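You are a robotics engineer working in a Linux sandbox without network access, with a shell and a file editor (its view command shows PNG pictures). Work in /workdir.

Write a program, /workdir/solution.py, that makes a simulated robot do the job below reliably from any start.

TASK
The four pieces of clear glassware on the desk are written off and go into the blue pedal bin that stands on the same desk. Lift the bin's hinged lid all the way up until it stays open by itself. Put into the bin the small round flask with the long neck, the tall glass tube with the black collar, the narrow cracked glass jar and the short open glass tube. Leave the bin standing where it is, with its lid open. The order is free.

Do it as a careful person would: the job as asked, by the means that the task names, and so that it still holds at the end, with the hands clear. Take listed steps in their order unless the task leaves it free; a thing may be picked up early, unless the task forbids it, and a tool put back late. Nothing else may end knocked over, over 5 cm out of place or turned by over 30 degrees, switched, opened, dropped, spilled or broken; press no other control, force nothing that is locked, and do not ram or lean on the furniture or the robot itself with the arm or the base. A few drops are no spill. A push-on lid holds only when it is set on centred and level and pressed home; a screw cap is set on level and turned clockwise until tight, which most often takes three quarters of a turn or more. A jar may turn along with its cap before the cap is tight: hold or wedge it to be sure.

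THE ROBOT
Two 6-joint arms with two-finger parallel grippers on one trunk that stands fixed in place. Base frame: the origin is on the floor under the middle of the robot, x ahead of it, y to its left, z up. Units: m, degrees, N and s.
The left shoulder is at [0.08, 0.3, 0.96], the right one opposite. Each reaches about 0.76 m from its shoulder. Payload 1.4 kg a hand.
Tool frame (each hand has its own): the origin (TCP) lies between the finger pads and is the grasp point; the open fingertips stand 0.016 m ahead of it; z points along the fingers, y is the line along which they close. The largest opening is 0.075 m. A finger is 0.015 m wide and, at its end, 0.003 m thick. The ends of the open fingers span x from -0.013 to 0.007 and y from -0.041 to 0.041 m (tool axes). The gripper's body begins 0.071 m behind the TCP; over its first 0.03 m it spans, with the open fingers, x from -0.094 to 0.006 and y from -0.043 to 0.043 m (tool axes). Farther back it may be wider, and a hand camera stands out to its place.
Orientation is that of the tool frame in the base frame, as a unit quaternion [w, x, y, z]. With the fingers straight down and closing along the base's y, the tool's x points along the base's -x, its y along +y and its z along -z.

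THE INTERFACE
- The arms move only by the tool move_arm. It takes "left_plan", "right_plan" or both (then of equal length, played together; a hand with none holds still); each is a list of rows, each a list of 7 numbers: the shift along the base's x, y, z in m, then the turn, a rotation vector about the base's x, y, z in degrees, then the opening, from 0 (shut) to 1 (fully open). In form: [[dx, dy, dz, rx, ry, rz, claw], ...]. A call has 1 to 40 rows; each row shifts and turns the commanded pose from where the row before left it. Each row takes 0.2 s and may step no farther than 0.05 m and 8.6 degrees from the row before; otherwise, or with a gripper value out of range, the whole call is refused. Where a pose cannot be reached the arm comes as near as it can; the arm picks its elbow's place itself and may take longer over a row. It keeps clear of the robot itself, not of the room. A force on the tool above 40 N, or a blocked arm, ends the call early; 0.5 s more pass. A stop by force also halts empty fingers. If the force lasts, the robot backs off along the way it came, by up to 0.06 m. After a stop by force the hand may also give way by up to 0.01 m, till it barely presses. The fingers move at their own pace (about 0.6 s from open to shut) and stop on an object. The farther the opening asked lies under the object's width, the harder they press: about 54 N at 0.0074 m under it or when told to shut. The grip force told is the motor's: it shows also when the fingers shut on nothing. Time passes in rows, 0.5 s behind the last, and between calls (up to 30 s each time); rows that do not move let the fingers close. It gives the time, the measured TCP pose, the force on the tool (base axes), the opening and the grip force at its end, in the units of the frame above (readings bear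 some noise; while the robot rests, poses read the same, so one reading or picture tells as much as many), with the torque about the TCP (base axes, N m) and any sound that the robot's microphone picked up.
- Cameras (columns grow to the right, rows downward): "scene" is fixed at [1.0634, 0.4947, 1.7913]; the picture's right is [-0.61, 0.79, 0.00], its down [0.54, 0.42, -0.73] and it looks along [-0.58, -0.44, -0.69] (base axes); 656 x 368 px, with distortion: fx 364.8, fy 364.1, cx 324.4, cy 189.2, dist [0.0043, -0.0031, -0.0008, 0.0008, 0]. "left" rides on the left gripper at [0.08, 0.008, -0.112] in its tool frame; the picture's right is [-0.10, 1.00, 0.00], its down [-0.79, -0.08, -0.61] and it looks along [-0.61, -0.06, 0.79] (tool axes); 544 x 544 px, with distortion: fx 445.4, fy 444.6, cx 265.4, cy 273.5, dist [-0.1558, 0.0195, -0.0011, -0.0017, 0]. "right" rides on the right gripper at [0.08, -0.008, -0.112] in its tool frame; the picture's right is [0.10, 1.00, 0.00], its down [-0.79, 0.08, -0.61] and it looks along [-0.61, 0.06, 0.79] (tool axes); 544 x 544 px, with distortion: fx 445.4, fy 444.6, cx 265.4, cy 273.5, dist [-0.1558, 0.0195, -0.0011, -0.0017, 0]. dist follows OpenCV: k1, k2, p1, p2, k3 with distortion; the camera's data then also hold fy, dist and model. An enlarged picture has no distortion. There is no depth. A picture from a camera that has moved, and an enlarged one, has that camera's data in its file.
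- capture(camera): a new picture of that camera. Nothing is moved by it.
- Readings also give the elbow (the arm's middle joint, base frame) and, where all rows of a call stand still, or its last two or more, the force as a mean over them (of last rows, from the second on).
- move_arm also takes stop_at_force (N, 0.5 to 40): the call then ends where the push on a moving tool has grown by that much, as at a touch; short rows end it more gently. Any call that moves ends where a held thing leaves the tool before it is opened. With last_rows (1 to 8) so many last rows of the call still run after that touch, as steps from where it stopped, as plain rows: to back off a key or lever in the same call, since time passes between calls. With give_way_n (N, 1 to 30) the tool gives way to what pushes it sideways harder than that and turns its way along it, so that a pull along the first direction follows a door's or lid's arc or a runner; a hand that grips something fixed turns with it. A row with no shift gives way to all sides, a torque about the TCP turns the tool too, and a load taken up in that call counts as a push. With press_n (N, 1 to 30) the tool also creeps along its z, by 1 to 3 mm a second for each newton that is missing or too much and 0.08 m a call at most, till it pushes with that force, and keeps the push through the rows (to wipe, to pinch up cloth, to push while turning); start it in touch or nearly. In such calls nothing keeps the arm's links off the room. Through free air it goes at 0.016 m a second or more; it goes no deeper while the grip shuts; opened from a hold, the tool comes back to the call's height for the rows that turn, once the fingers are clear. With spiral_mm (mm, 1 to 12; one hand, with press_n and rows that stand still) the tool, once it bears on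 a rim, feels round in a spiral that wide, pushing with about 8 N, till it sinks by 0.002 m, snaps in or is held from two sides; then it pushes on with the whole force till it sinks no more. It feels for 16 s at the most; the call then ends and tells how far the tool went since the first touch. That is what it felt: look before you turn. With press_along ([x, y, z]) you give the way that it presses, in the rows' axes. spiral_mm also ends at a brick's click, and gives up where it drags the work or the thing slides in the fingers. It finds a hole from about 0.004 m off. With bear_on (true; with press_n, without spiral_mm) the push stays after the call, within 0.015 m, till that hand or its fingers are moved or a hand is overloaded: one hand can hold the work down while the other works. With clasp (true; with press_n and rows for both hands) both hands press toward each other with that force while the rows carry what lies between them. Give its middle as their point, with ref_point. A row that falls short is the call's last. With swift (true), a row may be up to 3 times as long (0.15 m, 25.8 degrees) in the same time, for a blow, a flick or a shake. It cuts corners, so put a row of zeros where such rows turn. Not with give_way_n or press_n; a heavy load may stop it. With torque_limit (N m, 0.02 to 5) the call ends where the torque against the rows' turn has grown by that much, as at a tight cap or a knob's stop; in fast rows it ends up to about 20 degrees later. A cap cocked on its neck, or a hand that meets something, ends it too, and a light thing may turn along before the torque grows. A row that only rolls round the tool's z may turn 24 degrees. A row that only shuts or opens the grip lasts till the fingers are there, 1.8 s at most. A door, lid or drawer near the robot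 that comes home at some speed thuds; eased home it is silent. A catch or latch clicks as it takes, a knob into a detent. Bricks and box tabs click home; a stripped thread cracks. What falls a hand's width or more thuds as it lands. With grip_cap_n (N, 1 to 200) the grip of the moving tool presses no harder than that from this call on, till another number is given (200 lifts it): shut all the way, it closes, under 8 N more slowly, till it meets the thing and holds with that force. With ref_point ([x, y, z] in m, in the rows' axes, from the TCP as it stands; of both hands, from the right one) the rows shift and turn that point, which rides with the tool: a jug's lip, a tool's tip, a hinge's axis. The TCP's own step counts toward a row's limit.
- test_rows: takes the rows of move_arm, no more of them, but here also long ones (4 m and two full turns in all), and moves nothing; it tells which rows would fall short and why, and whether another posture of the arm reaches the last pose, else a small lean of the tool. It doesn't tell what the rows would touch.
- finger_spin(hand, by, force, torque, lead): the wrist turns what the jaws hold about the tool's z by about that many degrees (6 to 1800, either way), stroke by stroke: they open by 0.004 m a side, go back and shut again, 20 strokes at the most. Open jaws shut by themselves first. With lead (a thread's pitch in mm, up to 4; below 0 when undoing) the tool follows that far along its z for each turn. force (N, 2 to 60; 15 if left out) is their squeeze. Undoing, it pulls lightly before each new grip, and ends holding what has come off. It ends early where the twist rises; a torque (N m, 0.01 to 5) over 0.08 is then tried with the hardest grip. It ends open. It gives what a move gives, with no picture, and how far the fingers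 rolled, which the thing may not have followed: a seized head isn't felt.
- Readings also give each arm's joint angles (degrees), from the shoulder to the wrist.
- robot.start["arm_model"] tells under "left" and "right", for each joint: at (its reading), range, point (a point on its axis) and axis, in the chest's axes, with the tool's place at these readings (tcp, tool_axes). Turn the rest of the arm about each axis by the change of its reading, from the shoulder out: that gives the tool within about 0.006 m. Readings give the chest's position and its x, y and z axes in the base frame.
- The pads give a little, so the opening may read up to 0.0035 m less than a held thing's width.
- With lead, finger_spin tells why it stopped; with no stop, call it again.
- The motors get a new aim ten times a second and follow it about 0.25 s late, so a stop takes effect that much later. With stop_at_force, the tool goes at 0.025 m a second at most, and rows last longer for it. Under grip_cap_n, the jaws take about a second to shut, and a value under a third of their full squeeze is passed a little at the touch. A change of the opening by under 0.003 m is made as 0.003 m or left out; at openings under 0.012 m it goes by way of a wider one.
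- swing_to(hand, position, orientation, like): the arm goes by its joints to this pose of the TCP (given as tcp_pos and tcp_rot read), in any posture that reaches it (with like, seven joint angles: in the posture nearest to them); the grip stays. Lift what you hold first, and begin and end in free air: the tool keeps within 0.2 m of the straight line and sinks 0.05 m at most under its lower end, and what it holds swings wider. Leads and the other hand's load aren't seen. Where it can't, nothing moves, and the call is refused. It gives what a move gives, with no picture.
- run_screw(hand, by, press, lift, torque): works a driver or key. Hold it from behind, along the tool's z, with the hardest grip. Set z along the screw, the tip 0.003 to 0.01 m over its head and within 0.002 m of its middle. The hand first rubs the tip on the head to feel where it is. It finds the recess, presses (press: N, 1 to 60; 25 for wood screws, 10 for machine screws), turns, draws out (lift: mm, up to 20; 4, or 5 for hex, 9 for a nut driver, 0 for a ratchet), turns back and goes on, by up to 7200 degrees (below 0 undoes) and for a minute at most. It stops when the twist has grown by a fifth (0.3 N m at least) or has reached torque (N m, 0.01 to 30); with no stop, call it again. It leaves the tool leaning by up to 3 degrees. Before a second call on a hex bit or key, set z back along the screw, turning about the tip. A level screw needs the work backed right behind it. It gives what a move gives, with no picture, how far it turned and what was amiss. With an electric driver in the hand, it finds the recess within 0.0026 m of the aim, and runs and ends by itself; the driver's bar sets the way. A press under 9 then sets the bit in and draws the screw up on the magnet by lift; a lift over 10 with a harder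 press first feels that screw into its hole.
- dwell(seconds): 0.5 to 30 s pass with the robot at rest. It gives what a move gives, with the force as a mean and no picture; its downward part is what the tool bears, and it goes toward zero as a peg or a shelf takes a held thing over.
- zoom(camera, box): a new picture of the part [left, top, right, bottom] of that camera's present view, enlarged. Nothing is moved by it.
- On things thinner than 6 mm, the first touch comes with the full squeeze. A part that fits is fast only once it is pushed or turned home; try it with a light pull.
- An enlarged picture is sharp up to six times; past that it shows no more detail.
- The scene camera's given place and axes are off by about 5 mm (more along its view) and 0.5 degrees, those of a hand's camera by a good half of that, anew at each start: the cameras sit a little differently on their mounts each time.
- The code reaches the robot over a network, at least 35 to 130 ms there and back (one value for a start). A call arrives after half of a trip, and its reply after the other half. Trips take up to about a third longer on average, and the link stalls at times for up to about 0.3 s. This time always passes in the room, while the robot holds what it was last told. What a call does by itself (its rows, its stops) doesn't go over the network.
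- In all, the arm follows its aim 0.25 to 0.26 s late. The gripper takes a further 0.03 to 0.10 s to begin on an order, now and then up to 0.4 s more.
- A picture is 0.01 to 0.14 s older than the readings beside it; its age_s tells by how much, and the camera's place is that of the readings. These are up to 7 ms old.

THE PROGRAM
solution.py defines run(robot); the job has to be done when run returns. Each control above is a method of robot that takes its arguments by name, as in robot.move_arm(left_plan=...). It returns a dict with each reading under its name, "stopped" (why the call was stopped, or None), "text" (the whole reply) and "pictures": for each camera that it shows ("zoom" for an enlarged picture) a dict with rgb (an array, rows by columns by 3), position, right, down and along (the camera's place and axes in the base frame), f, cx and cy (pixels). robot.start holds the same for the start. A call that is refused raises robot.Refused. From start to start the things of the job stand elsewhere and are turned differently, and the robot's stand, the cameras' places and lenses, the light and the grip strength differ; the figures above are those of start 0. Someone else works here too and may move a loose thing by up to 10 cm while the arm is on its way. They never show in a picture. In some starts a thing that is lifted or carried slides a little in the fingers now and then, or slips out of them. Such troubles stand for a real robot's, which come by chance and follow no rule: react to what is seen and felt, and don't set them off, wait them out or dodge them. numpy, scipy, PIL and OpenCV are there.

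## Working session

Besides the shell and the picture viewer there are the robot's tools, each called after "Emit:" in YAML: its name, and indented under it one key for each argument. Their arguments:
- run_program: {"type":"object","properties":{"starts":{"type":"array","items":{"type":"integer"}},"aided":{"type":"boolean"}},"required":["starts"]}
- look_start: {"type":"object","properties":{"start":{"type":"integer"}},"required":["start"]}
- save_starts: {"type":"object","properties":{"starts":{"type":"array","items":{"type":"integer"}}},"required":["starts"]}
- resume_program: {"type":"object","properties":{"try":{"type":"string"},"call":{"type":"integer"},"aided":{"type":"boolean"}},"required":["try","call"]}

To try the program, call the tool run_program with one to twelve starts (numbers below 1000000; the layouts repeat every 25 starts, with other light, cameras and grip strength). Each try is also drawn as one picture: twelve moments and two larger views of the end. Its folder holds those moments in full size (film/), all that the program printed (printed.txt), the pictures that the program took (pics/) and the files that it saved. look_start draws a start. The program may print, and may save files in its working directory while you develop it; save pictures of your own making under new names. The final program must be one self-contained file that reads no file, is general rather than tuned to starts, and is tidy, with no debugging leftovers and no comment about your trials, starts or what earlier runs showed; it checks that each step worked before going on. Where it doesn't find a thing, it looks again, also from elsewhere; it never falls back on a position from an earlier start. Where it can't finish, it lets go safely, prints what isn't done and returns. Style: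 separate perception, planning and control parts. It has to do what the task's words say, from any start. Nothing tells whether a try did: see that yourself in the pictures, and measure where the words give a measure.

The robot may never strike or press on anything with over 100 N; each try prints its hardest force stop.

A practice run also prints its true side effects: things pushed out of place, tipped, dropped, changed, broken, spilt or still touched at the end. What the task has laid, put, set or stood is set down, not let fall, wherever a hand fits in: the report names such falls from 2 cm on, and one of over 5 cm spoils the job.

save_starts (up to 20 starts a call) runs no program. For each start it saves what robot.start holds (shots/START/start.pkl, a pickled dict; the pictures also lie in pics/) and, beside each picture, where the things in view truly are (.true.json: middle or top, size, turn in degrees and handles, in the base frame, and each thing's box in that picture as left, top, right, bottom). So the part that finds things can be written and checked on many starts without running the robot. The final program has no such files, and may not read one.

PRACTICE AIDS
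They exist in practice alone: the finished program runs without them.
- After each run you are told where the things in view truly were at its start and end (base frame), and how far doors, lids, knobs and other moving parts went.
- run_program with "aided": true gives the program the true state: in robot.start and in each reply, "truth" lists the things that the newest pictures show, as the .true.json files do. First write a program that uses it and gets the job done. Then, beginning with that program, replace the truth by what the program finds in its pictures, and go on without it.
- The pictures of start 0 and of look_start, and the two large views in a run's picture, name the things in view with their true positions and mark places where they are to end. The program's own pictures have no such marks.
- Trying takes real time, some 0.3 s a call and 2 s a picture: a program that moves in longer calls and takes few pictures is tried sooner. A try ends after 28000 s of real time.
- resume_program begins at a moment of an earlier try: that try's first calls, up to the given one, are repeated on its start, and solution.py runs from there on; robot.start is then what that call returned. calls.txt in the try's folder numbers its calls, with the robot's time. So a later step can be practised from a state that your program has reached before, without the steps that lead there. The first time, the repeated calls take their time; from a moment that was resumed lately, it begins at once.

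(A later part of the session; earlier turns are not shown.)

```bash
cd /workdir && sed -n 420,818p dev/p2.py
```

```text
@dataclass(frozen=True)
class Hold:
    """How a piece sits between the fingertips."""
    slant: float            # of its free end from the fingers' direction, towards the camera
    overhang: float = 0.007     # of its held end beyond the pads' middle
    by_foot: bool = False

    def load(self, kind):
        free = turn_about(1, self.slant)[:, 2]
        end = PAD - self.overhang * free
        return Piece(kind, end, free) if self.by_foot else Piece(kind, end + kind.length * free, -free)

    def body(self, hand, kind):
        height = self.overhang if self.by_foot else kind.length - self.overhang
        return Body(hand, 2 * kind.radius(height), self.load(kind))


def overhang_of(load):
    """How far a piece in the tool frame reaches beyond the pads' middle with its held end."""
    height = (PAD - load.foot) @ load.axis
    return min(height, load.kind.length - height)


def frame_round(axis):
    """Axes whose z is `axis`."""
    across = unit(np.cross([0.3, 0.9, 0.3], axis))
    return np.stack([across, np.cross(axis, across), axis], -1)


def grasp_pose(load, middle, axis, spin):
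    """Tool poses, spun about a piece with this middle and axis, that hold it as `load`."""
    axes = frame_round(axis) @ turn_about(2, spin) @ frame_round(load.axis).T
    return middle - axes @ load.middle, axes


def held(piece, tcp, axes):
    """The piece in the frame of a tool at this pose."""
    return piece.moved(-axes.T @ tcp, axes.T)


@dataclass(frozen=True, eq=False)
class Grasp:
    hand: str
    hold: Hold
    axes: np.ndarray
    cost: float

    def pose(self, piece, back=0.0):
        """The tool's pose for the piece as last seen, drawn `back` along the fingers."""
        load = self.hold.load(piece.kind)
        axes = Rotation.from_rotvec(np.cross(self.axes @ load.axis, piece.axis)).as_matrix() @ self.axes
        return piece.middle - axes @ load.middle - back * axes[:, 2], axes


def best_approach(world, hand, piece, load):
    """Axes and cost of the best tool pose round a piece that sits as `load`; None if there is none."""
    others, body = world.without(piece.kind), Body(hand)
    tcp, axes = grasp_pose(load, piece.middle, piece.axis, np.arange(0, 360, 4))
    way = [tcp - share * STAND_OFF * axes[..., 2] for share in (0.0, 0.5, 1.0)] + [tcp + LIFT * UP]
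    q = joints_for(hand, np.stack(way, 1), axes[:, None])
    reached = overreach(q, 3).max(1) == 0
    if not reached.any():
        return None
    q, axes = q[reached], axes[reached]
    centres, radii = body.balls(q)
    desk = others.desk_gap(centres) - radii + 0.005
    desk[..., :2 * len(FINGER_BALLS)] += 0.01
    rest = np.minimum(others.things_gap(centres), lid_gap(centres, world.bin, world.bin.lid)) - radii
    own = (piece_gap(centres, piece) - radii)[..., 2 * len(FINGER_BALLS):]
    gaps = np.minimum(np.minimum(desk, rest).min((1, 2)), own.min((1, 2)) + 0.015)
    stretch = np.maximum(BENT_ELBOW - q[..., 2].min(1), 0)
    costs = (lack(gaps, 0.04) + overreach(q, 14).max(1) ** 2 / 40 + stretch ** 2 / 15
             + np.square(q[:, 0, 4:] / 70).sum(1))
    best = costs.argmin()
    return (axes[best], costs[best]) if gaps[best] > 0.012 else None


def plan_grasp(world, hand, piece, hold):
    """The best way to take a piece off the desk in this hold; None if there is none."""
    approach = best_approach(world, hand, piece, hold.load(piece.kind))
    return approach and Grasp(hand, hold, *approach)


def plan_placing(world, body, spot):
    """The tool pose that stands the load on this spot; None if there is none."""
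    approach = best_approach(world, body.hand, spot, body.load)
    return approach and (spot.middle - approach[0] @ body.load.middle, approach[0])


def refine_path(residuals, knots, stiffness, between=4):
    """Damped Gauss-Newton for a smooth joint path whose postures each have their own residuals."""
    count = len(knots)
    marks = np.linspace(0, count - 1, between * (count - 1) + 1)
    blend = np.maximum(1 - np.abs(marks[:, None] - np.arange(count)), 0)
    steps = np.kron(np.diff(np.eye(count), axis=0), np.diag(stiffness))
    smooth = steps.T @ steps

    def total(knots):
        return np.square(residuals(blend @ knots)).sum() + knots.ravel() @ smooth @ knots.ravel()

    damping, cost = 0.05, total(knots)
    for _ in range(60):
        values = residuals(blend @ knots + np.vstack([np.zeros(6), 0.01 * np.eye(6)])[:, None])
        slopes = np.einsum("mk,imr->kimr", blend, (values[1:] - values[0]) / 0.01).reshape(knots.size, -1)
        normal, gradient = smooth + slopes @ slopes.T, slopes @ values[0].ravel() + smooth @ knots.ravel()
        for _ in range(8):
            trial = knots - np.linalg.solve(normal + damping * np.eye(knots.size), gradient).reshape(-1, 6)
            if (value := total(trial)) < cost:
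                break
            damping *= 4
        else:
            break
        knots, cost, gain, damping = trial, value, cost - value, damping / 3
        if gain < 1e-4 * cost:
            break
    return blend @ knots


def funnel_gaps(bin_, body, q):
    """Clearance of each ball of an arm whose tool has to keep within a funnel over the bin's mouth."""
    centres, radii = body.balls(q)
    local = bin_.to_local(centres)
    out, over = np.hypot(local[..., 0], local[..., 1]), local[..., 2] - BIN_HEIGHT
    inside, flare = MOUTH_RADIUS - out, np.maximum(over, 0)
    inside[..., CAMERA] -= RIM_SPARE * np.exp(-np.square(over[..., CAMERA] / 0.02))
    funnel = np.where(inside > 0, np.hypot(inside, flare), flare + FLARE * inside)
    wall = corner_gap(np.maximum(out - BIN_RADIUS, inside), over)
    pedal_lever = box_gap(local, (-0.012, -MOUTH_RADIUS, 0.0), (0.012, -0.06, BIN_FLOOR + 0.006))
    gaps = [np.where(np.arange(len(radii)) < len(body.tool_balls()), funnel, wall),
            lid_gap(centres, bin_, bin_.lid) - 0.01, pedal_lever]
    return np.minimum.reduce(gaps + [piece_gap(centres, piece) - 0.008 for piece in bin_.contents]) - radii


def load_axis(body, q):
    return tool_pose(body.hand, q)[1] @ body.load.axis


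def lowest_point(body, q):
    """The middle of the load's lower end, and the height of its lowest point."""
    tcp, axes = tool_pose(body.hand, q)
    middle, axis, kind = tcp + axes @ body.load.middle, axes @ body.load.axis, body.load.kind
    end = middle - np.sign(axis[..., 2:]) * axis * kind.length / 2
    return end, end[..., 2] - kind.radius(0.0) * np.hypot(axis[..., 0], axis[..., 1])


def camera_height(body, q):
    tcp, axes = tool_pose(body.hand, q)
    return (tcp + axes @ body.tool_balls()[CAMERA][-1, :3])[..., 2]


def beyond(value, limit, softness):
    return np.logaddexp(0, (value - limit) / softness)


def hindrances(bin_, body, q):
    """Residuals that grow as an arm nears the bin, what is in it, or its joints' ends."""
    gaps = funnel_gaps(bin_, body, q)
    camera = gaps[..., CAMERA].min(-1, keepdims=True)
    play = camera + gaps[..., :HAND_BALLS].min(-1, keepdims=True)
    gaps = np.concatenate([camera, np.delete(gaps, CAMERA, -1)], -1)
    squeeze = beyond(-gaps, -WANTED_GAP, 0.004) + 2 * beyond(-gaps, -LEAST_GAP, 0.0008)
    limits = np.maximum(JOINT_LOW + 1.5 - q, 0) + np.maximum(q - JOINT_HIGH + 1.5, 0)
    stretch = beyond(-q[..., 2:3], -28.0, 4.0)
    return np.concatenate([squeeze, 4 * beyond(-play, -LEAST_PLAY, 0.0012), 3 * limits, stretch], -1)


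@dataclass(frozen=True, eq=False)
class Landing:
    """The aim of a way down into the bin: its floor, or the mouth of a piece that stands there."""
    bin: Bin
    support: Piece = None

    @property
    def level(self):
        return (self.support.mouth if self.support else self.bin.floor)[2]

    @property
    def cost(self):
        return self.support and (NARROW_MOUTH_COST if self.support.kind is FLASK else WIDE_MOUTH_COST) or 0.0

    @property
    def surroundings(self):
        return replace(self.bin, contents=tuple(p for p in self.bin.contents if p is not self.support))

    def fall(self, body, q):
        return lowest_point(body, q)[1] - self.level

    def released(self, body):
        """The arm with its fingers as far apart as they go to let go of the load."""
        return replace(body, opening=min(body.opening + 0.026, MAX_OPENING if self.support else 0.045))

    def placed(self, body, q):
        """The load as it stands after it is let go in this posture."""
        return Piece(body.load.kind, np.array([*lowest_point(body, q)[0][:2], self.level]))

    def hindrances(self, body, q):
        return hindrances(self.surroundings, self.released(body), q)

    def misses(self, body, q):
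        """Residuals for letting go in these postures."""
        kind, lean = body.load.kind, load_axis(body, q)[..., :2]
        end, level = lowest_point(body, q)
        if self.support:
            misses = [(end - self.support.mouth) / 0.001, lean / 0.01]
        else:
            fall, inward = level - self.level, SITE_RADIUS - norm((end - self.bin.foot)[..., :2])
            care = 2 if kind in SUPPORTS else 1
            misses = [stack((fall + 0.006) / 0.007 + 1.5 * beyond(fall, SHORT_FALL / care, 0.0025),
                            beyond(inward, 0, 0.003)), lean * 3 * care ** 2 * kind.length / kind.radius(0.0)]
        return np.concatenate([self.hindrances(body, q), *misses], -1)

    def allows(self, body, q):
        """Whether the load may be let go in this posture."""
        if self.hindrances(body, q).max() > 9:
            return False
        if self.support:
            return norm(lowest_point(body, q)[0] - self.support.mouth) < 0.003
        return self.fall(body, q) < LONGEST_FALL

    def stop_level(self, planned):
        """How far down the load is taken: until it bears, where the plan ends near enough for that."""
        if self.support:
            return self.level - 0.004
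        return self.level - 0.004 if planned < self.level + 0.012 else planned + 0.002

    def takes(self, fall):
        """Whether a load that has come to rest this high over the landing may be let go."""
        return abs(fall) < 0.008 if self.support else fall < LONGEST_FALL + 0.002

    def endings(self, body):
        """Costs and postures in which the load may be let go, with the wrist rolled either way."""
        def cost(q):
            return np.square(self.misses(body, q)).sum(-1) / 2 + self.cost

        found = []
        for roll in (-50, 50):
            seed = [bearing(body.hand, self.bin.foot), 60, 37, 60, 0, roll]
            seed, _ = minimise(cost, seed, [4, 4, 6, 8, 18, 20], size=72, rounds=10, first=600)
            q = refine_path(lambda q: self.misses(body, q), seed[None], np.zeros(6))[0]
            if self.allows(body, q):
                found.append((cost(q) + FALL_COST * (self.fall(body, q) > SLIGHT_FALL), q))
        return found

    def way_to(self, body, last):
        """A path from over the mouth to the posture `last`.

        The hand's camera stands out most, so the postures are spaced evenly by its height.
        """
        top, share = self.bin.foot[2] + BIN_HEIGHT + 0.035, np.linspace(0, 1, 45)
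        placed, bottom = self.placed(body, last), lowest_point(body, last)[1]

        def passing(q):
            centres, radii = replace(self.released(body), load=None).balls(q)
            return (piece_gap(centres, placed) - radii).min(-1)

        def over_mouth(q):
            miss = (lowest_point(body, q)[1] - top) / 0.005
            return np.concatenate([self.hindrances(body, q), miss[..., None], (q - seed) / 25], -1)

        def residuals(q):
            end, level = lowest_point(body, q)
            plumb = np.interp(level - bottom, [0.03, 0.07, 0.13, STANDING_HEIGHT], [150, 35, 25, 0])
            spacing = np.where(share > 0, (camera_height(body, q) - heights) / 0.0015, (level - top) / 0.003)
            brushing = beyond(-passing(q), 0.003 - min(passing(last), 0.012), 0.001)
            return np.concatenate([self.hindrances(body, q), plumb[..., None] * (end - placed.foot)[..., :2],
                                   stack(spacing, brushing), 15 * (share[:, None] == 1) * (q - last)], -1)

        seed = np.array([bearing(body.hand, self.bin.foot), 25, 40, 65, 0, last[5]])
        first = refine_path(over_mouth, seed[None], np.zeros(6))[0]
        heights = np.interp(share ** 0.8, [0, 1], camera_height(body, np.array([first, last])))
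        return refine_path(residuals, np.linspace(first, last, 12), [0.4, 0.22, 0.16, 0.2, 0.2, 0.16])

    def descents(self, body, endings):
        """The clear ways down to these endings."""
        for cost, last in endings:
            path = self.way_to(body, last)
            passed = np.linspace(path[:-1], path[1:], 4)
            clear = funnel_gaps(self.surroundings, self.released(body), passed).min() > -0.001
            if clear and self.allows(body, path[-1]):
                yield Descent(self, path, cost + np.square(self.hindrances(body, passed)).sum(-1).max() / 2)


Descent = namedtuple("Descent", "landing path cost")


def landings(bin_):
    """The bin's floor, and the mouths of the pieces that stand on it with nothing on them."""
    def free(piece):
        return all(other is piece or norm((other.foot - piece.mouth) * [1, 1, 2]) > 0.03 for other in bin_.contents)

    return [Landing(bin_)] + [Landing(bin_, piece) for piece in bin_.contents
                              if piece.axis[2] > 0.995 and piece.foot[2] < bin_.floor[2] + 0.03 and free(piece)]


def plan_descents(bin_, body, last):
    """The ways to set the load down in the bin, from the best; a stack would hinder all but the `last`."""
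    found = [descent for landing in landings(bin_) for descent in landing.descents(body, landing.endings(body))]
    if not found:
        raise Failed(f"the {body.load.kind.name} would stay too high over the bin's floor")
    return sorted(found, key=lambda descent: (bool(descent.landing.support) and not last, descent.cost))


def holds_for(piece):
    """The holds worth trying, each with a cost for how little of the piece it covers or shows."""
    ends = (False,) if piece.upright or piece.kind is FLASK else (False, True)
    return {Hold(slant, overhang, by_foot): cost + (slant > 70) for slant in (29.0, 36.0, 43.0, 51.0, 61.0, 74.0)
            for by_foot in ends for overhang, cost in OVERHANG_COSTS.items()}


def free_spots(world, piece):
    """Places on the piece's side of the bin where it could stand, each with a cost."""
    foot, others = world.bin.foot, world.without(piece.kind)
    side = np.sign(piece.middle[1] - foot[1])
    for x in (-0.1, -0.08, -0.055, -0.03):
        for y in np.arange(0.2, 0.36, 0.025):
            spot = Piece(piece.kind, foot + [x, side * y, 0.0])
            room = others.things_gap(spot.middle)
            if room > 0.06:
                yield spot, lack(room, 0.1) / 4 + lack(x, -0.06) / 16


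@dataclass(frozen=True, eq=False)
class Route:
    kind: Kind
    grasp: Grasp
    cost: float
    spot: Piece = None      # where the piece is first stood, to be taken anew from there
    least: float = 0.0      # the cost if the piece could be taken in the best hold without trouble


def delivering_hands(bin_):
    spans = {hand: norm((bin_.foot - arm_base(hand))[:2]) for hand in HANDS}
    return [hand for hand in HANDS if spans[hand] <= max(LONGEST_SPAN, min(spans.values()))]


def staged_routes(worlds, piece, grasps, hand, hold, cost):
    """The best route, if any, by a spot from which `hand` can take the piece in this hold."""
    spots = [(spot, extra + regrasp.cost) for spot, extra in free_spots(worlds[hand], piece)
             if norm(spot.middle - piece.middle) > 0.015
             and (regrasp := plan_grasp(worlds[hand], hand, spot, hold))]
    for spot, extra in sorted(spots, key=lambda pair: pair[1])[:4]:
        for grasp in grasps:
            put = plan_grasp(worlds[grasp.hand], grasp.hand, spot, grasp.hold)
            if put and not grasp.hold.by_foot:
                return [Route(piece.kind, grasp, cost + extra + grasp.cost + put.cost, spot)]
    return []


def deliveries(piece, places):
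    """Ways into the bin as (least cost, hand, hold, landing, endings), from the most promising."""
    found = []
    for landing, (hold, cost) in product(places, holds_for(piece).items()):
        for hand in delivering_hands(landing.bin):
            if not landing.support or hold.overhang > 0.02:
                endings = [(cost + own, q) for own, q in landing.endings(hold.body(hand, piece.kind))]
                if endings:
                    found.append((min(own for own, _ in endings), hand, hold, landing, endings))
    return sorted(found, key=lambda delivery: delivery[0])


def plan_route(worlds, piece, places):
    """The cheapest route for a piece to one of these landings; None if there is none."""
    holds, routes, least = holds_for(piece), [], np.inf
    grasps = [plan_grasp(worlds[hand], hand, piece, hold) for hand in HANDS for hold in holds]
    grasps = sorted(filter(None, grasps), key=lambda grasp: grasp.cost + holds[grasp.hold])
    for bound, hand, hold, landing, endings in deliveries(piece, places):
        if any(route.cost < bound for route in routes):
            break
        descents = list(landing.descents(hold.body(hand, piece.kind), endings))
        if descents:
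            cost = min(descent.cost for descent in descents)
            least = min(least, cost)
            routes += [Route(piece.kind, grasp, cost + grasp.cost)
                       for grasp in grasps if (grasp.hand, grasp.hold) == (hand, hold)]
            if not hold.by_foot and all(cost + STAGING_COST < route.cost for route in routes):
                routes += staged_routes(worlds, piece, grasps, hand, hold, cost + STAGING_COST)
    return min((replace(route, least=least) for route in routes), key=lambda route: route.cost, default=None)


def next_route(worlds):
    """The route to take next; None if no piece can be set down in the bin.

    The short pieces go first, to the sites where the hand gets deepest. If they would stay too
    high over the floor even there, they go last, on to pieces that stand in the bin.
    """
    places = landings(worlds["left"].bin)
    pieces = sorted(worlds["left"].pieces, key=lambda piece: piece.kind.length)
    routes = []
    for piece in pieces:
        route = plan_route(worlds, piece, places[:1])
        if route and (piece.kind is not SHORT_TUBE or route.least < WIDE_MOUTH_COST):
            if route.cost < route.least + FAIR_DETOUR:
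                return route
            routes.append(route)
    if routes:
        return min(routes, key=lambda route: route.cost - route.least)
    return next(filter(None, (plan_route(worlds, piece, places) for piece in reversed(pieces))), None)
```

```bash
cd /workdir && cat dev/p3.py dev/x.py
```

```text
# ----------------------------------------------------------------------------
# Control: one arm
# ----------------------------------------------------------------------------

FREE_STEP, CARRY_STEP, NEAR_STEP, TOUCH_STEP = 0.044, 0.034, 0.018, 0.009       # metres a row
GRIP_FORCE = 30.0
FRICTION = np.array([0.19, 0.63, 0.28, 0.28, 0.25, 0.3])    # by which each moving joint trails its command
LOAD_SAG = np.array([0.0, -0.2, -0.43, -0.2, 0.0, 0.0])     # and by which it gives under a piece
LEAST_ELBOW = 22.0          # a straighter arm is beyond what the robot follows
DRAW_IN = np.array([0.0, -0.489, 1.0, -0.511, 0.0, 0.0])    # bends the elbow, with the wrist kept in line
SINK = np.array([0.0, 110.0, 0.0, -110.0, 0.0, 0.0])        # lowers the tool, per metre


def drawn_in(q, elbow):
    """These postures with the elbow bent at least so far."""
    return q + np.maximum(elbow - q[..., 2:3], 0) * DRAW_IN


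class Arm:
    """Moves one arm through true postures, making up for its readings' errors and its friction."""

    def __init__(self, robot, hand, calibration):
        self.robot, self.hand, self.calibration = robot, hand, calibration
        self.reading = robot.start
        self.claw = min(self.opening / MAX_OPENING, 1.0)
        self.load = None
        self.trail = []             # postures passed since the last planned move through free air
        self.adrift = False         # whether the robot has changed the commanded pose by itself
        self.bias = np.zeros(6)     # what else the joints have been found to trail by
        self.rest()

    def rest(self):
        """Take the pose that is read as the one commanded and wanted."""
        self.command = read_pose(self.reading, self.hand)
        self.goal = self.joints

    @property
    def angles(self):
        return self.reading[self.hand + "_joint angles"]

    @property
    def overstretched(self):
        """Whether the elbow has gone through the straight, from where the arm cannot draw in."""
        return self.angles[3] < ELBOW_BEND + 2

    @property
    def read_joints(self):
        """The posture, with the elbow on its usual side, that puts the tool where it is read."""
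        swing, shoulder, _, elbow, bend, side, roll = self.angles
        mirror = -1 if self.hand == "left" else 1
        q = np.array([mirror * swing, shoulder, elbow, bend, mirror * (side - 90), mirror * roll])
        return drawn_in(q, 2 * ELBOW_BEND - elbow)

    @property
    def joints(self):
        return self.read_joints + self.calibration.offsets(self.hand)

    @property
    def pose(self):
        return tool_pose(self.hand, self.joints)

    @property
    def sag(self):
        return self.bias + LOAD_SAG * (self.load is not None)

    @property
    def lag(self):
        return joints_for(self.hand, *self.command) - self.read_joints - self.sag

    @property
    def miss(self):
        """From where the tool was last sent to where it has got."""
        return self.pose[0] - tool_pose(self.hand, self.goal)[0]

    @property
    def opening(self):
        return self.reading[self.hand + "_opening"]

    @property
    def body(self):
        return Body(self.hand, self.opening, self.load)

    def send(self, rows, **options):
        for first in range(0, len(rows), 40):
            plan = [[*map(float, row), float(self.claw)] for row in rows[first:first + 40]]
            try:
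                self.reading = self.robot.move_arm(**{self.hand + "_plan": plan}, **options)
            except self.robot.Refused as refusal:
                raise Failed(f"a move of the {self.hand} arm was refused: {refusal}") from refusal
            stopped = self.reading["stopped"]
            if stopped or "out of reach" in self.reading["text"]:
                self.command, self.adrift = read_pose(self.reading, self.hand), True
            if stopped:
                self.goal = self.joints
            if self.load and ("left the tool" in (stopped or "") or self.opening < self.load.kind.radius(1.0)):
                piece, self.load = self.load.moved(*self.pose), None
                raise Slipped(piece)
            if stopped:
                raise Stopped(f"the {self.hand} arm stopped: {stopped}")

    def rows_through(self, places, turns):
        """The rows that take the commanded pose through these poses."""
        turns = Rotation.from_matrix(np.concatenate([self.command[1][None], turns]))
        return np.hstack([np.diff(places, axis=0, prepend=[self.command[0]]),
                          (turns[1:] * turns[:-1].inv()).as_rotvec(degrees=True)])

    def command_poses(self, places, turns):
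        rows, self.command = self.rows_through(places, turns), (places[-1], turns[-1])
        self.send(rows)

    def run_through(self, aims, step):
        """Command these joint readings one after the other at `step` a row, easing in and out."""
        places, turns = tool_pose(self.hand, drawn_in(aims, LEAST_ELBOW))
        rows = self.rows_through(places, turns)
        progress = np.cumsum([0, *np.maximum(norm(rows[:, :3]), norm(rows[:, 3:]) / 190) / step + 1e-6])
        count = int(progress[-1]) + 3
        pace = np.minimum(np.minimum(np.arange(count), np.arange(count)[::-1]) + 1, 3)
        marks = np.cumsum(pace) / pace.sum() * progress[-1]
        places, turns = np.vstack([self.command[0], places]), [self.command[1], *turns]
        self.command_poses(np.column_stack([np.interp(marks, progress, column) for column in places.T]),
                           Slerp(progress, Rotation.from_matrix(turns))(marks).as_matrix())

    def swing(self, q):
        """Command the pose of joint readings near the present ones outright, and not as a step."""
        tcp, axes = tool_pose(self.hand, q)
        with suppress(self.robot.Refused):
            self.reading = self.robot.swing_to(
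                hand=self.hand, position=tcp.tolist(), like=list(self.angles),
                orientation=np.roll(Rotation.from_matrix(axes).as_quat(), 1).tolist())
            self.rest()
            if not self.reading["stopped"]:
                self.command, self.adrift = (tcp, axes), False

    def recover(self):
        """In free air, make sure of the commanded pose and bring the elbow to its usual side.

        The elbow of a straight arm goes the way that the hand tips as it draws in.
        """
        bent = drawn_in(self.read_joints, 30.0)
        straight = bent + (ELBOW_BEND - bent[2]) * DRAW_IN - [0.0, 0.0, 0.0, 8.4, 0.0, 0.0]
        for _ in range(6):
            if self.overstretched:
                self.swing(straight)
                places, turns = tool_pose(self.hand, np.array([straight] * 6 + [bent]))
                places[:-1] += 0.0015 * unit(places[0] - turns[0] @ WRIST_TO_TCP - arm_base(self.hand))
                self.command_poses(places, turns)
                self.goal = self.joints
        if self.overstretched:
            raise Failed(f"the {self.hand} elbow stays overstretched")
        if self.adrift:
            self.swing(bent)

    def follow(self, path, step):
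        """Pass through these postures, leading each joint by what it trails in its direction."""
        self.trail += [self.goal, *path[:-1]]
        leads = [self.lag]
        for move in np.diff(path, axis=0, prepend=[self.joints]):
            leads.append(np.clip(leads[-1] + 3 * move, -FRICTION, FRICTION))
        self.goal = path[-1]
        self.run_through(path - self.calibration.offsets(self.hand) + leads[1:] + self.sag, step)
        if norm(self.miss) < 0.02:
            sideways = np.clip(self.goal - self.joints, -0.5, 0.5) * [1, 0, 0, 0, 1, 1]
            self.bias += 0.2 * (sideways + np.clip(self.miss[2], -0.006, 0.006) * SINK)

    def travel(self, world, goal):
        """Go to a posture by a planned path; a stretched arm is first seen to draw in."""
        self.recover()
        if np.abs(goal - self.joints).max() < 2.0:
            return
        path = plan_path(world, self.body, self.joints, goal)[1:]
        for part in filter(len, np.split(path, [np.argmax(path[:, 2] > BENT_ELBOW)])):
            try:
                self.follow(part, CARRY_STEP if self.load else FREE_STEP)
            finally:
                self.trail = []
            if self.overstretched or norm(self.miss) > 0.03:
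                self.goal = self.joints
                raise Failed(f"the {self.hand} arm did not arrive")

    def slide(self, tcp, axes=None, step=NEAR_STEP):
        """Go straight to a pose."""
        start, turn = self.pose
        turns = Rotation.from_matrix([turn, turn if axes is None else axes])
        share = np.linspace(0, 1, int(norm(tcp - start) / 0.008) + 2)[1:]
        self.follow(joints_for(self.hand, start + np.outer(share, tcp - start),
                               Slerp([0, 1], turns)(share).as_matrix()), step)

    def retrace(self):
        """Back out to where the last planned move ended."""
        if self.trail:
            trail = np.array(self.trail)
            here = norm(tool_pose(self.hand, trail)[0] - self.pose[0]).argmin()
            try:
                self.follow(trail[here::-1], TOUCH_STEP)
            finally:
                self.trail = list(trail[:here + 1]) if self.reading["stopped"] else []

    def level(self, q=None):
        """The height of the load's lowest point, now or in these postures."""
        return lowest_point(self.body, self.joints if q is None else q)[1]

    def lower(self, path, level):
        """Take the load down this path and on to this level, or till something holds the hand up."""
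        stages = np.split(path, range(len(path) - 1, 0, -3)[::-1])
        with suppress(Stopped):
            for stage in stages + [path[-1:] + sunk * SINK for sunk in (0.003, 0.006, 0.009, 0.012)]:
                above = self.level() - level
                if above < 0 or self.miss[2] > (0.005 if above < 0.008 else 0.009):
                    return
                self.follow(stage, TOUCH_STEP)

    def let_go(self, opening):
        """Take the push off the load and open the fingers, at first by a little."""
        if self.miss[2] > 0.005:
            self.follow(self.goal[None] - (self.miss[2] - 0.003) * SINK, TOUCH_STEP)
        self.load = None
        self.set_opening(self.opening + 0.005, rows=2)
        self.set_opening(opening, rows=3)

    def set_opening(self, opening, rows=6):
        self.claw = float(np.clip(opening / MAX_OPENING, 0, 1))
        self.send(np.zeros((rows, 6)), grip_cap_n=GRIP_FORCE)


import pickle,time as _t
np.set_printoptions(precision=3,suppress=True,linewidth=170)
NAMES={FLASK:'volumetric flask',TALL_TUBE:'viscometer tube',JAR:'cracked jar',SHORT_TUBE:'corrosion tube'}
LOG=[];TR={};G={};TM={};MOVES=[]
def mm(v): return (np.asarray(v)*1000).round().astype(int).tolist()
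def keep(tag,v,**kw):
    LOG.append(dict(tag=tag,view={**v.__dict__,'channels':{},'rgb':cv2.imencode('.jpg',v.rgb.astype(np.uint8),[1,96])[1]},**kw))
class Spy:
    def __init__(s,r): s.r=r;s.start=r.start;s.n=0;s.Refused=r.Refused
    def __getattr__(s,k):
        def f(**kw):
            t0=_t.time();o=getattr(s.r,k)(**kw);s.n+=1;TM[k]=TM.get(k,0)+_t.time()-t0;G['T']=o.get('time_s',G.get('T'))
            for t in o.get('truth') or (): TR[t['name']]=t
            if o.get('heard'): print('   heard',o['heard'],'call',s.n)
            if 'out of reach' in o.get('text',''): print('   OUT OF REACH call',s.n)
            if o.get('stopped'): print('   STOP',o['stopped'][:90],'call',s.n)
            return o
        return f
def wrap(cls,name,after=None,before=None):
    f=getattr(cls,name)
    def g(self,*a,**k):
        if before: before(self,*a,**k)
        r=f(self,*a,**k)
        if after: after(self,r,*a,**k)
        return r
    setattr(cls,name,g)
def true_mid(kind):
    t=TR.get(NAMES[kind]);return np.array(t['centre']) if t else np.full(3,0.)
_fp=fit_piece;QUIET=[0]
def fit_piece(view,guess,shifts,tilts,pivot):
    seen,score=_fp(view,guess,shifts,tilts,pivot)
    if not QUIET[0]:
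        keep('fit',view,guess=(guess.kind.name,guess.foot,guess.axis),fit=(seen.foot,seen.axis),score=score);L=guess.kind.length
        print('   fit#%d'%(len(LOG)-1),guess.kind.name[:5],'sc %.2f'%score,'moved',mm(seen.at(L)-guess.at(L)),'tilt %.1f'%np.degrees(norm(seen.axis-guess.axis)),'err',mm(seen.middle-true_mid(guess.kind)) if TR else '')
    return seen,score
_fs=find_pieces
def find_pieces(*a):
    q=QUIET[0];QUIET[0]=1;r=_fs(*a);QUIET[0]=q;return r
def _li(s,arm,f=Eyes.look_into_bin):
    QUIET[0]=1;_hv=s.sight_bin;vs=[]
    def sb(a,e): r=_hv(a,e);vs.append(r[1]);return r
    s.sight_bin=sb
    try: f(s,arm)
    finally: del s.sight_bin;QUIET[0]=0
    keep('peek',vs[-1],foot=s.bin.foot,contents=[(p.kind.name,p.foot,p.axis) for p in s.bin.contents])
    print('   peek#%d'%(len(LOG)-1),[(p.kind.name[:2],mm(p.foot-s.bin.floor),int(np.degrees(np.arccos(min(p.axis[2],1)))),mm(p.middle-true_mid(p.kind)) if TR else '') for p in s.bin.contents])
Eyes.look_into_bin=_li
wrap(Calibration,'observe',lambda s,r,v,hand,q,edge:print('   bin',hand[0],'body' if edge is BODY_EDGE else 'rim','%d/%d'%s.debug,s.offsets(hand).round(1),mm(s.foot)),lambda s,v,hand,q,edge:keep('obs',v,hand=hand,q=q,body=edge is BODY_EDGE,mean=s.mean.copy(),cov=s.covariance.copy()))
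wrap(Eyes,'watch_bin',lambda s,r:r>.0025 and print('   BIN moved %.1f'%(r*1e3),mm(TR['broken glass bin']['centre'][:2]) if TR else ''))
wrap(Job,'take_in',lambda s,r,v,c:print('   found',[(p.kind.name[:2],round(float(x),2)) for p,x in sorted(c,key=lambda p:-p[1])[:6]],'missing',[k.name[:2] for k in s.missing]))
def _snap():
    j=G['job'];e=j.eyes
    pk=lambda p:p and (p.kind.name,p.foot,p.axis)
    LOG.append(dict(tag='state',call=G['spy'].n,mounts=e.mounts,mean=e.calibration.mean,cov=e.calibration.covariance,scene_foot=e.scene_foot,heading=e.heading,lid=e.lid,pieces=[pk(p) for p in j.pieces.values()],binned={k.name:h for k,h in j.binned.items()},contents=[pk(p) for p in e.contents.values()],knows=set(j.knows_mouth),arms={h:(a.command,a.goal,a.bias,a.claw) for h,a in j.arms.items()}))
_nr=next_route
def next_route(w):
    r=_nr(w)
    if r: _snap();print('ROUTE',r.kind.name,r.grasp.hand,r.grasp.hold.slant,r.grasp.hold.overhang,r.spot and r.spot.foot,'call',G['spy'].n,'T %.0f'%G['T'])
    return r
wrap(Eyes,'watch_lid',lambda s,r,*a:print('   watch lid %.0f head %.0f'%(s.lid,s.heading)))
wrap(Job,'push_lid',before=lambda s,arm,b:print('LID',arm.hand,'call',G['spy'].n,'T %.0f'%G['T']))
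wrap(Arm,'slide',lambda s,r,tcp,*a,**k:print('      slide err',mm(s.miss)))
wrap(Arm,'run_through',lambda s,r,aims,step:MOVES.append(dict(hand=s.hand,call=G['spy'].n,aims=aims[[0,len(aims)//2,max(len(aims)-3,0),max(len(aims)-2,0),-1]],read=s.read_joints,goal=s.goal,joints=s.joints,step=step,load=s.load is not None,force=s.reading[s.hand+'_force'])))
wrap(Arm,'set_opening',lambda s,r,o,**k:o==0 and print('   shut',s.opening,s.reading[s.hand+'_grasp_force']))
wrap(Job,'check_load',lambda s,r,arm:print('   load open %.1f'%(arm.opening*1e3),'over %.0f'%(overhang_of(arm.load)*1e3),'slant %.0f'%np.degrees(np.arctan2(-arm.load.axis[0],-arm.load.axis[2]))))
def _low(s,r,path,level):
    j=G['job'];b=j.eyes.bin;g=funnel_gaps(b,s.body,s.joints);k=np.argsort(g)[:3];kind=s.load.kind;site=lowest_point(s.body,s.joints)[0]-b.foot;inb=b.covers(site+b.foot);floor=b.floor[2] if inb else b.foot[2]
    if TR: s.robot.capture(camera=s.hand)
    print('   LOW',kind.name[:5],'h %d plan %d'%((s.level()-floor)*1e3,(s.level(path[-1])-floor)*1e3),'miss',mm(s.miss),*(('gap',k,mm(g[k]),'site',mm(site[:2]),'q',s.joints.round()) if inb else ()),'F',s.reading[s.hand+'_force'],'err',mm(s.load.moved(*s.pose).middle-true_mid(kind)) if TR else '','tilt %.0f'%np.degrees(np.arccos(abs((s.pose[1]@s.load.axis)[2]))),'call',G['spy'].n)
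wrap(Arm,'lower',_low)
def run(robot):
    G['t0']=_t.time();G['spy']=Spy(robot);G['job']=Job(G['spy'])
    try: G['job'].run()
    finally: pickle.dump(LOG,open('log.pkl','wb'));pickle.dump(MOVES,open('moves.pkl','wb'));print('calls',G['spy'].n,{k:round(v) for k,v in TM.items()},'T %.0f'%G['T'],'cpu %.0f'%_t.process_time(),'t %.0f'%(_t.time()-G['t0']))
```

```bash
cd /workdir && cat dev/p4.py dev/p1b.py
```

```text
# ----------------------------------------------------------------------------
# Control: the job
# ----------------------------------------------------------------------------

LID_OPEN = 87.0             # least angle of a lid that is all the way up, as the cameras show it
LEAST_OVERHANG = -0.004     # of a piece that is safe to carry


class Job:
    def __init__(self, robot):
        self.eyes = Eyes(robot)
        self.arms = {hand: Arm(robot, hand, self.eyes.calibration) for hand in HANDS}
        self.pieces = {}            # those known to be on the desk, by kind
        self.binned = {}            # how far each of the others had to fall in the bin
        self.origin = None          # where the piece in hand was taken
        self.knows_mouth = set()    # the hands that have measured the bin's mouth

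    @property
    def missing(self):
        carried = [arm.load.kind for arm in self.arms.values() if arm.load]
        return [kind for kind in KINDS if kind not in [*self.pieces, *self.binned, *carried]]

    def world(self, arm, cautious=False):
        idle = self.arms[other_hand(arm.hand)]
        unseen = max([kind.length for kind in self.missing if cautious], default=0.0)
        return World(self.eyes.bin, tuple(self.pieces.values()), arm_rods(idle.body, idle.joints), unseen)

    def park(self, arm):
        arm.retrace()
        arm.travel(self.world(arm), PARKED)

    def point_camera(self, arm, target, distance, dip, turn=0.0, roll=0.0):
        world = self.world(arm, cautious=True)
        yaw = bearing(arm.hand, target) + turn
        arm.travel(world, plan_view(world, arm.body, target, distance, yaw, dip, roll))

    def watch_bin(self):
        if self.eyes.watch_bin() > 0.012:
            self.knows_mouth.clear()

    def watch_lid(self, *other_views):
        self.watch_bin()
        self.eyes.watch_lid(*other_views)

    # Finding things

    def calibrate(self, arm):
        """Look at the bin with the wrist in different postures."""
        sightings = 0
        for turn, dip, roll in ((0, 10, 0), (25, 25, 70), (-20, 25, -70), (15, 5, -35), (-15, 15, 35)):
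            if sightings < 3:
                with suppress(Failed):
                    self.point_camera(arm, self.eyes.bin.foot + 0.28 * UP, 0.37, dip, turn, roll)
                    sightings += self.eyes.sight_bin(arm, BODY_EDGE)[0]
        self.park(arm)

    def measure_mouth(self, arm):
        """Look at the open bin's rim from above, with the wrist rolled different ways."""
        sightings = 0
        for dip, roll in ((70, -100), (60, 0), (70, 100), (70, 45), (70, -45)):
            if sightings < 3:
                with suppress(Failed):
                    self.point_camera(arm, self.eyes.bin.foot + BIN_HEIGHT * UP, 0.25, dip, roll=roll)
                    sightings += self.eyes.sight_bin(arm, RIM_EDGE)[0]
        if sightings < 2:
            self.calibrate(arm)
            raise Failed(f"the {arm.hand} camera does not show the bin's rim")
        self.knows_mouth.add(arm.hand)
        self.peek(arm)

    def peek(self, arm):
        """See what lies in the bin."""
        with suppress(Failed):
            arm.travel(self.world(arm), plan_peek(self.world(arm), arm.body))
            self.eyes.look_into_bin(arm)

    def take_in(self, view, candidates):
        known = [(piece, 5.0) for piece in self.pieces.values()]
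        self.pieces = distinct(view.place, known + candidates, LEAST_SCORE)

    def search(self):
        """Find the missing pieces: with the scene camera first, then with the hands' cameras."""
        for lying in (False, True):
            if self.missing:
                self.take_in(self.eyes.scene, self.eyes.scan(self.missing, lying))
        for x, y in ((0.03, 0.24), (0.1, 0.38), (-0.06, 0.36), (0.17, 0.17)):
            for arm in self.arms.values():
                if self.missing:
                    target = self.eyes.bin.foot + [x, y * np.sign(arm_base(arm.hand)[1]), 0.05]
                    with suppress(Failed):
                        self.point_camera(arm, target, 0.42, 45, turn=-20 * np.sign(target[1] - self.eyes.bin.foot[1]))
                        self.search_view(self.eyes.hand_view(arm), target, 0.25)
                    self.park(arm)

    def search_view(self, view, middle, reach):
        for lying in (False, True):
            self.take_in(view, self.eyes.find_on_desk(view, self.missing, middle, (reach, reach), lying))

    # The lid

    def push_lid(self, arm, bite):
        """One stroke of the lid, with the fingertips `bite` nearer the bin than planned."""
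        arm.set_opening(0.0)
        stroke = plan_lid_stroke(self.world(arm), arm.hand)
        if stroke is None:
            raise Failed(f"the {arm.hand} hand does not reach the lid")
        arm.travel(self.world(arm), joints_for(arm.hand, *stroke.ready_pose(self.eyes.bin, 0.06)))
        for away in (0.025, -bite):
            arm.slide(*stroke.ready_pose(self.eyes.bin, away), TOUCH_STEP)
        if norm(arm.miss) > 0.003:
            arm.slide(*stroke.ready_pose(self.eyes.bin, -bite), TOUCH_STEP)
        bin_ = self.eyes.bin
        for angles in (np.linspace(0, 30, 16), np.linspace(30, LID_STOP + 2, 33)):
            arm.follow(joints_for(arm.hand, *stroke.pose(bin_, angles)), TOUCH_STEP)
            self.watch_lid()
            if self.eyes.lid < 15:
                raise Failed("the lid did not rise")
        arm.slide(arm.pose[0] + bin_.to_base(np.array([-0.03, -0.06, 0.0])) - bin_.foot)
        arm.trail = []

    def check_lid(self, arm):
        """Measure the lid's angle with the scene camera and, along the hinge, with the hand's."""
        self.point_camera(arm, self.eyes.bin.to_base(HINGE + 0.08 * UP), 0.45, 0)
        self.watch_lid(self.eyes.hand_view(arm))

    def open_lid(self):
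        for attempt in range(4):
            if self.eyes.lid >= LID_OPEN:
                return
            strokes = [plan_lid_stroke(self.world(arm), arm.hand) for arm in self.arms.values()]
            strokes = sorted(filter(None, strokes), key=lambda stroke: stroke.cost)
            if not strokes:
                break
            arm = self.arms[strokes[-1 if attempt == 3 else 0].hand]
            try:
                self.push_lid(arm, 0.002 * attempt)
                self.check_lid(arm)
            except Failed as trouble:
                print("Trouble:", trouble)
                arm.retrace()
                self.calibrate(arm)
                self.watch_lid()
            self.park(arm)
        if self.eyes.lid < LID_OPEN:
            raise Failed("the lid does not open")

    # The pieces

    def inspect(self, arm, kind):
        """Measure a piece from near by; if it is not in its place, look round for it."""
        piece = self.pieces[kind]
        self.point_camera(arm, piece.middle, 0.3, 30 if piece.upright else 55)
        view = self.eyes.hand_view(arm)
        alike = [other for other in KINDS if other.radius(0.0) == kind.radius(0.0) and other not in self.binned]
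        seen = self.eyes.resting_piece(view, [replace(piece, kind=other) for other in alike], (0.01, 0.01, 0.003))
        del self.pieces[kind]
        if seen is None:
            self.search_view(view, piece.middle, 0.15)
            raise Failed(f"the {kind.name} is not where it was")
        if seen.kind in self.pieces:
            self.pieces[kind] = replace(self.pieces[seen.kind], kind=kind)
        self.pieces[seen.kind] = seen
        if seen.kind is not kind:
            raise Failed(f"the {seen.kind.name} was taken for the {kind.name}")

    def track(self, arm, kind, spread):
        piece = self.eyes.resting_piece(self.eyes.hand_view(arm), [self.pieces[kind]], spread)
        if piece is None:
            raise Failed(f"the {arm.hand} camera has lost the {kind.name}")
        self.pieces[kind] = piece
        return piece

    def pick(self, arm, kind, hold):
        """Take a piece off the desk, steering by the hand's camera."""
        arm.set_opening(MAX_OPENING)
        self.inspect(arm, kind)
        grasp = plan_grasp(self.world(arm), arm.hand, self.pieces[kind], hold)
        if grasp is None:
            raise Failed(f"the {kind.name} cannot be taken as planned")
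        arm.travel(self.world(arm), joints_for(arm.hand, *grasp.pose(self.pieces[kind], STAND_OFF)))
        arm.slide(*grasp.pose(self.track(arm, kind, (0.007, 0.007, 0.004)), 0.025))
        for attempt in range(5):
            tcp, axes = grasp.pose(self.track(arm, kind, (0.004, 0.004, 0.003)))
            if norm(tcp - arm.pose[0]) < 0.0025 + 0.0008 * attempt:
                break
            arm.slide(tcp, axes, TOUCH_STEP)
        load = held(self.pieces[kind], *arm.pose)
        arm.set_opening(0.0)
        if abs(arm.opening - hold.body(arm.hand, kind).opening) > 0.006:
            arm.set_opening(MAX_OPENING)
            raise Failed(f"the fingers missed the {kind.name}")
        arm.load = load.moved(np.array([0.0, -load.middle[1], 0.0]))
        self.origin = self.pieces.pop(kind)
        arm.slide(arm.pose[0] + LIFT * UP)
        arm.trail = []
        self.check_load(arm)
        if overhang_of(arm.load) < LEAST_OVERHANG and self.origin.upright:
            self.stand(arm, self.origin)
            raise Failed(f"the {kind.name} has slid to the fingers' ends")

    def check_load(self, arm):
        """Measure how the piece sits in the hand."""
        arm.load = self.eyes.held_piece(arm) or arm.load

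    def stand(self, arm, spot):
        """Stand the hand's piece on the desk."""
        world, kind = self.world(arm), spot.kind
        grasp = plan_placing(world, arm.body, spot)
        if grasp is None:
            raise Failed(f"no place to stand the {kind.name}")
        tcp, axes = grasp
        arm.travel(world, joints_for(arm.hand, tcp + LIFT * UP, axes))
        self.check_load(arm)
        tcp, axes = plan_placing(world, arm.body, spot) or grasp
        arm.lower(joints_for(arm.hand, tcp + np.outer([0.025, 0.015, 0.004], UP), axes), world.desk - 0.002)
        piece = arm.load.moved(*arm.pose)
        arm.let_go(MAX_OPENING)
        self.pieces[kind] = Piece(kind, np.array([*piece.foot[:2], world.desk]))
        arm.slide(arm.pose[0] - STAND_OFF * arm.pose[1][:, 2])
        arm.trail = []

    def set_in(self, arm, attempt):
        """Take the hand's piece down into the bin and let go of it there."""
        kind = arm.load.kind
        arm.travel(self.world(arm), plan_descents(self.eyes.bin, arm.body, not self.pieces)[0].path[0])
        self.watch_bin()
        if arm.hand not in self.knows_mouth:
            raise Failed("the bin has been moved")
        self.check_load(arm)
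        descents = plan_descents(self.eyes.bin, arm.body, not self.pieces)
        landing, path, _ = descents[attempt % len(descents)]
        levels, bin_ = arm.level(path), landing.bin
        free = ((levels > max(bin_.floor[2] + STANDING_HEIGHT, landing.level + 0.04))
                & (camera_height(arm.body, path) > bin_.foot[2] + BIN_HEIGHT + 0.035))
        clear = np.clip(free.sum(), 2, len(path) - 2)
        arm.travel(self.world(arm), path[0])
        arm.follow(path[1:clear], NEAR_STEP)
        arm.lower(path[clear:], landing.stop_level(levels[-1]))
        fall, placed = landing.fall(arm.body, arm.joints), landing.placed(arm.body, arm.joints)
        if not landing.takes(fall):
            raise Failed(f"the {kind.name} has stopped {1000 * fall:.0f} mm from where it was to stand")
        arm.let_go(landing.released(arm.body).opening)
        self.binned[kind] = max(fall, 0.0)
        self.eyes.expect_in_bin(placed)

    def deliver(self, arm):
        """Set the hand's piece down in the bin and look in; failing that, stand it on the desk again."""
        for attempt in range(3):
            if arm.load and arm.hand in self.knows_mouth:
                self.attempt(self.set_in, arm, attempt)
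                arm.retrace()
        if arm.load:
            self.put_back(arm)
        self.watch_bin()
        self.peek(arm)

    def put_back(self, arm):
        """Stand the hand's piece where it was taken, or on a free spot near by."""
        origin = Piece(arm.load.kind, np.array([*self.origin.middle[:2], self.eyes.bin.foot[2]]))
        spots = sorted(free_spots(self.world(arm), origin), key=lambda pair: pair[1])
        for spot in [origin, *(spot for spot, _ in spots)]:
            if arm.load and plan_placing(self.world(arm), arm.body, spot):
                self.stand(arm, spot)

    def move_one(self):
        """Take one piece into the bin, or to a place from which it can go in."""
        arm = next((arm for arm in self.arms.values() if arm.load), None)
        if arm:
            return self.deliver(arm)
        self.watch_lid()
        self.open_lid()
        self.search()
        route = next_route({hand: self.world(arm) for hand, arm in self.arms.items()})
        if route is None:
            self.pieces.clear()
            raise Failed("no piece is found within reach")
        arm = self.arms[route.grasp.hand]
        if route.spot is None and arm.hand not in self.knows_mouth:
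            self.measure_mouth(arm)
        self.pick(arm, route.kind, route.grasp.hold)
        if route.spot:
            self.stand(arm, route.spot)
        else:
            self.deliver(arm)

    # The whole job

    def prepare(self):
        for arm in self.arms.values():
            if self.eyes.scene is None:
                arm.follow(np.linspace(arm.joints, PARKED, 30), FREE_STEP)
                arm.trail = []
            else:
                self.park(arm)
        self.watch_lid()
        self.take_in(self.eyes.scene, self.eyes.scan(self.missing, lying=False))
        for hand in reversed(HANDS):
            self.calibrate(self.arms[hand])
        self.search()

    def attempt(self, step, *arguments):
        """Run a step, and tell whether it worked."""
        try:
            step(*arguments)
            return True
        except Failed as trouble:
            print("Trouble:", trouble)
            if isinstance(trouble, Slipped) and self.eyes.bin.covers(trouble.piece.middle):
                piece, floor = trouble.piece, self.eyes.bin.floor[2]
                self.binned[piece.kind] = min(piece.foot[2], piece.mouth[2]) - floor
                self.eyes.expect_in_bin(Piece(piece.kind, np.array([*piece.middle[:2], floor])))
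            return False

    def run(self):
        if not any(self.attempt(self.prepare) for _ in range(3)):
            return print("Not done: the bin was not found, and nothing was touched.")
        failures = 0
        for _ in range(20):
            if len(self.binned) < len(KINDS) and failures < 8:
                failures += not self.attempt(self.move_one)
                for arm in self.arms.values():
                    self.attempt(self.park, arm)
        for arm in self.arms.values():
            if arm.load:
                self.attempt(self.put_back, arm)
            self.attempt(self.park, arm)
        self.attempt(self.watch_lid)
        self.attempt(self.open_lid)
        self.report()

    def report(self):
        for kind in KINDS:
            if kind in self.binned:
                print(f"The {kind.name} is in the bin, let go from {1000 * self.binned[kind]:.0f} mm.")
            else:
                print(f"Not done: the {kind.name} is not in the bin.")
        print("The lid stands open." if self.eyes.lid >= LID_OPEN else "Not done: the lid is not all the way up.")


def run(robot):
    Job(robot).run()


# ----------------------------------------------------------------------------
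# Perception: the robot's cameras
# ----------------------------------------------------------------------------

LEAST_SCORE, SURE_SCORE = 0.5, 0.85     # of a piece that shows, and of one that is beyond doubt


def read_pose(reading, hand):
    w, x, y, z = reading[hand + "_tcp_rot"]
    return np.array(reading[hand + "_tcp_pos"]), Rotation.from_quat([x, y, z, w]).as_matrix()


class Eyes:
    """Takes pictures, and keeps the estimate of the bin and of the cameras' errors."""

    def __init__(self, robot):
        self.robot = robot
        start = robot.start
        self.mounts = {hand: mount_error(View(start["pictures"][hand]), *read_pose(start, hand),
                                         start[hand + "_opening"]) for hand in HANDS}
        self.calibration = Calibration()
        self.scene = None           # the latest picture of the scene camera
        self.scene_foot = None      # the bin's foot as that camera places it
        self.heading = self.lid = 0.0
        self.contents = {}          # the pieces in the bin by kind, measured from its foot

    @property
    def bin(self):
        foot = self.calibration.foot
        return Bin(foot, self.heading, self.lid, tuple(piece.moved(foot) for piece in self.contents.values()))

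    def take(self, camera):
        return View(self.robot.capture(camera=camera)["pictures"][camera])

    def watch_bin(self):
        """Follow the bin in the scene camera; gives how far it has moved."""
        view = self.take("scene")
        foot, score = fit_bin_foot(view, DESK_Z)
        if score < 0.1:
            raise Failed("the scene camera does not show the bin")
        moved = 0.0 if self.scene_foot is None else norm(foot - self.scene_foot)
        if self.scene_foot is None:
            self.calibration.place_bin(foot, 0.014)
            self.scene_foot = foot
        elif moved > 0.0025:
            self.calibration.place_bin(self.bin.foot + foot - self.scene_foot, 0.001 + 0.05 * moved)
            self.scene_foot = foot
        view.move(self.bin.foot - foot)
        self.scene = view
        return moved

    def watch_lid(self, *other_views):
        """Measure the lid in the latest scene picture and these others."""
        seen, score = fit_lid([self.scene, *other_views], self.bin)
        if score > 0.2:
            self.heading, self.lid = seen.heading, seen.lid

    def raw_view(self, arm):
        """The hand camera's picture, placed by the arm's readings, with an empty hand masked out."""
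        view, (tcp, axes) = self.take(arm.hand), read_pose(arm.reading, arm.hand)
        view.move(axes @ self.mounts[arm.hand])
        balls = arm.body.tool_balls()[:2 * len(FINGER_BALLS)]
        for finger in () if arm.load else (balls[0::2], balls[1::2]):
            view.hide(tcp + finger[:, :3] @ axes.T, finger[:, 3] - 0.002)
        view.hidden[int(0.76 * len(view.hidden)):] = 1
        return view

    def hand_view(self, arm):
        """The hand camera's picture, in its true place beside the fingers."""
        view = self.raw_view(arm)
        view.move(*reading_error(arm.hand, arm.read_joints, self.calibration.offsets(arm.hand)))
        return view

    def sight_bin(self, arm, edge):
        """Refine the calibration from this hand's view of the bin; gives whether it showed, and the view."""
        view, hand, q = self.raw_view(arm), arm.hand, arm.read_joints
        showed = self.calibration.observe(view, hand, q, edge)
        view.move(*reading_error(hand, q, self.calibration.offsets(hand), self.calibration.slack(hand)))
        return showed, view

    def expect_in_bin(self, piece):
        self.contents[piece.kind] = piece.moved(-self.bin.foot)

    def look_into_bin(self, arm):
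        """Find the bin's contents with this hand's camera; one that does not show keeps its place."""
        _, view = self.sight_bin(arm, RIM_EDGE)
        bin_, candidates = self.bin, []
        for piece in bin_.contents:
            found = [fit_resting(view, piece, (0.008, 0.008, 0.002), 2.0 if piece.upright else 6.0)]
            if piece.upright and found[0][1] < SURE_SCORE:
                found.append(fit_leaning(view, found[0][0], bin_.floor))
            for lying in (False, True):
                if max(score for _, score in found) < SURE_SCORE:
                    found += find_pieces(view, [piece.kind], bin_.covers, bin_.floor, (0.1, 0.1), lying)
            candidates += [(seen, score + 0.2 * np.exp(-norm(seen.middle - piece.middle) / 0.03))
                           for seen, score in found]
        for piece in distinct(view.place, candidates, LEAST_SCORE).values():
            self.expect_in_bin(piece)

    @staticmethod
    def resting_piece(view, guesses, spread):
        """The guess that this view bears out best, in its true place; None if it shows none of them."""
        seen, score = max((fit_resting(view, piece, spread, 1.2 if piece.upright else 6.0) for piece in guesses),
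                          key=lambda fit: fit[1])
        return seen if score > 0.8 * LEAST_SCORE else None

    def held_piece(self, arm):
        """How the hand's piece sits now, in the tool frame; None if the picture does not tell."""
        view, (tcp, axes) = self.hand_view(arm), arm.pose
        piece, fits = arm.load.moved(tcp, axes), []
        outward = piece.axis * np.sign((piece.middle - tcp) @ piece.axis)
        for slid in (0.0, 0.012, 0.024, 0.036, -0.012):
            seen, score = fit_held(view, piece.moved(slid * outward), tcp, axes)
            if overhang_of(held(seen, tcp, axes)) > -0.012:
                fits.append((seen, score - 4 * norm(seen.middle - piece.middle)))
                if score > SURE_SCORE:
                    break
        seen, score = max(fits, key=lambda fit: fit[1], default=(None, 0.0))
        return held(seen, tcp, axes) if score > LEAST_SCORE else None

    def find_on_desk(self, view, kinds, middle, reach, lying):
        """Scored candidates for these pieces round a place on the desk."""
        bin_ = self.bin
        found = find_pieces(view, kinds, lambda places: ~bin_.covers(places),
                            np.array([*middle[:2], bin_.foot[2]]), reach, lying)
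        return [(piece, score - 0.2 * lying) for piece, score in found]

    def scan(self, kinds, lying):
        """Candidates for these pieces from enlarged scene pictures of the desk round the bin."""
        found, reach = [], np.array([0.2, 0.13, 0.0])
        for y in (-0.36, -0.12, 0.12, 0.36):
            middle = self.bin.foot + [0.05, y, 0.0]
            view = self.overview(middle - reach - 0.03 * UP, middle + reach + 0.17 * UP)
            found += self.find_on_desk(view, kinds, middle, reach[:2], lying)
        return found

    def overview(self, low, high):
        """The scene camera's picture, enlarged round the box between two corners."""
        corners = stack(*np.meshgrid(*zip(low, high))).reshape(-1, 3)
        pixels = np.clip(self.scene.project(corners), 0, self.scene.rgb.shape[1::-1])
        box = [int(edge) for edge in (*pixels.min(0), *pixels.max(0))]
        if min(box[2] - box[0], box[3] - box[1]) < 20:
            return self.scene
        view = View(self.robot.zoom(camera="scene", box=box)["pictures"]["zoom"])
        view.move(self.bin.foot - self.scene_foot)
        return view
```

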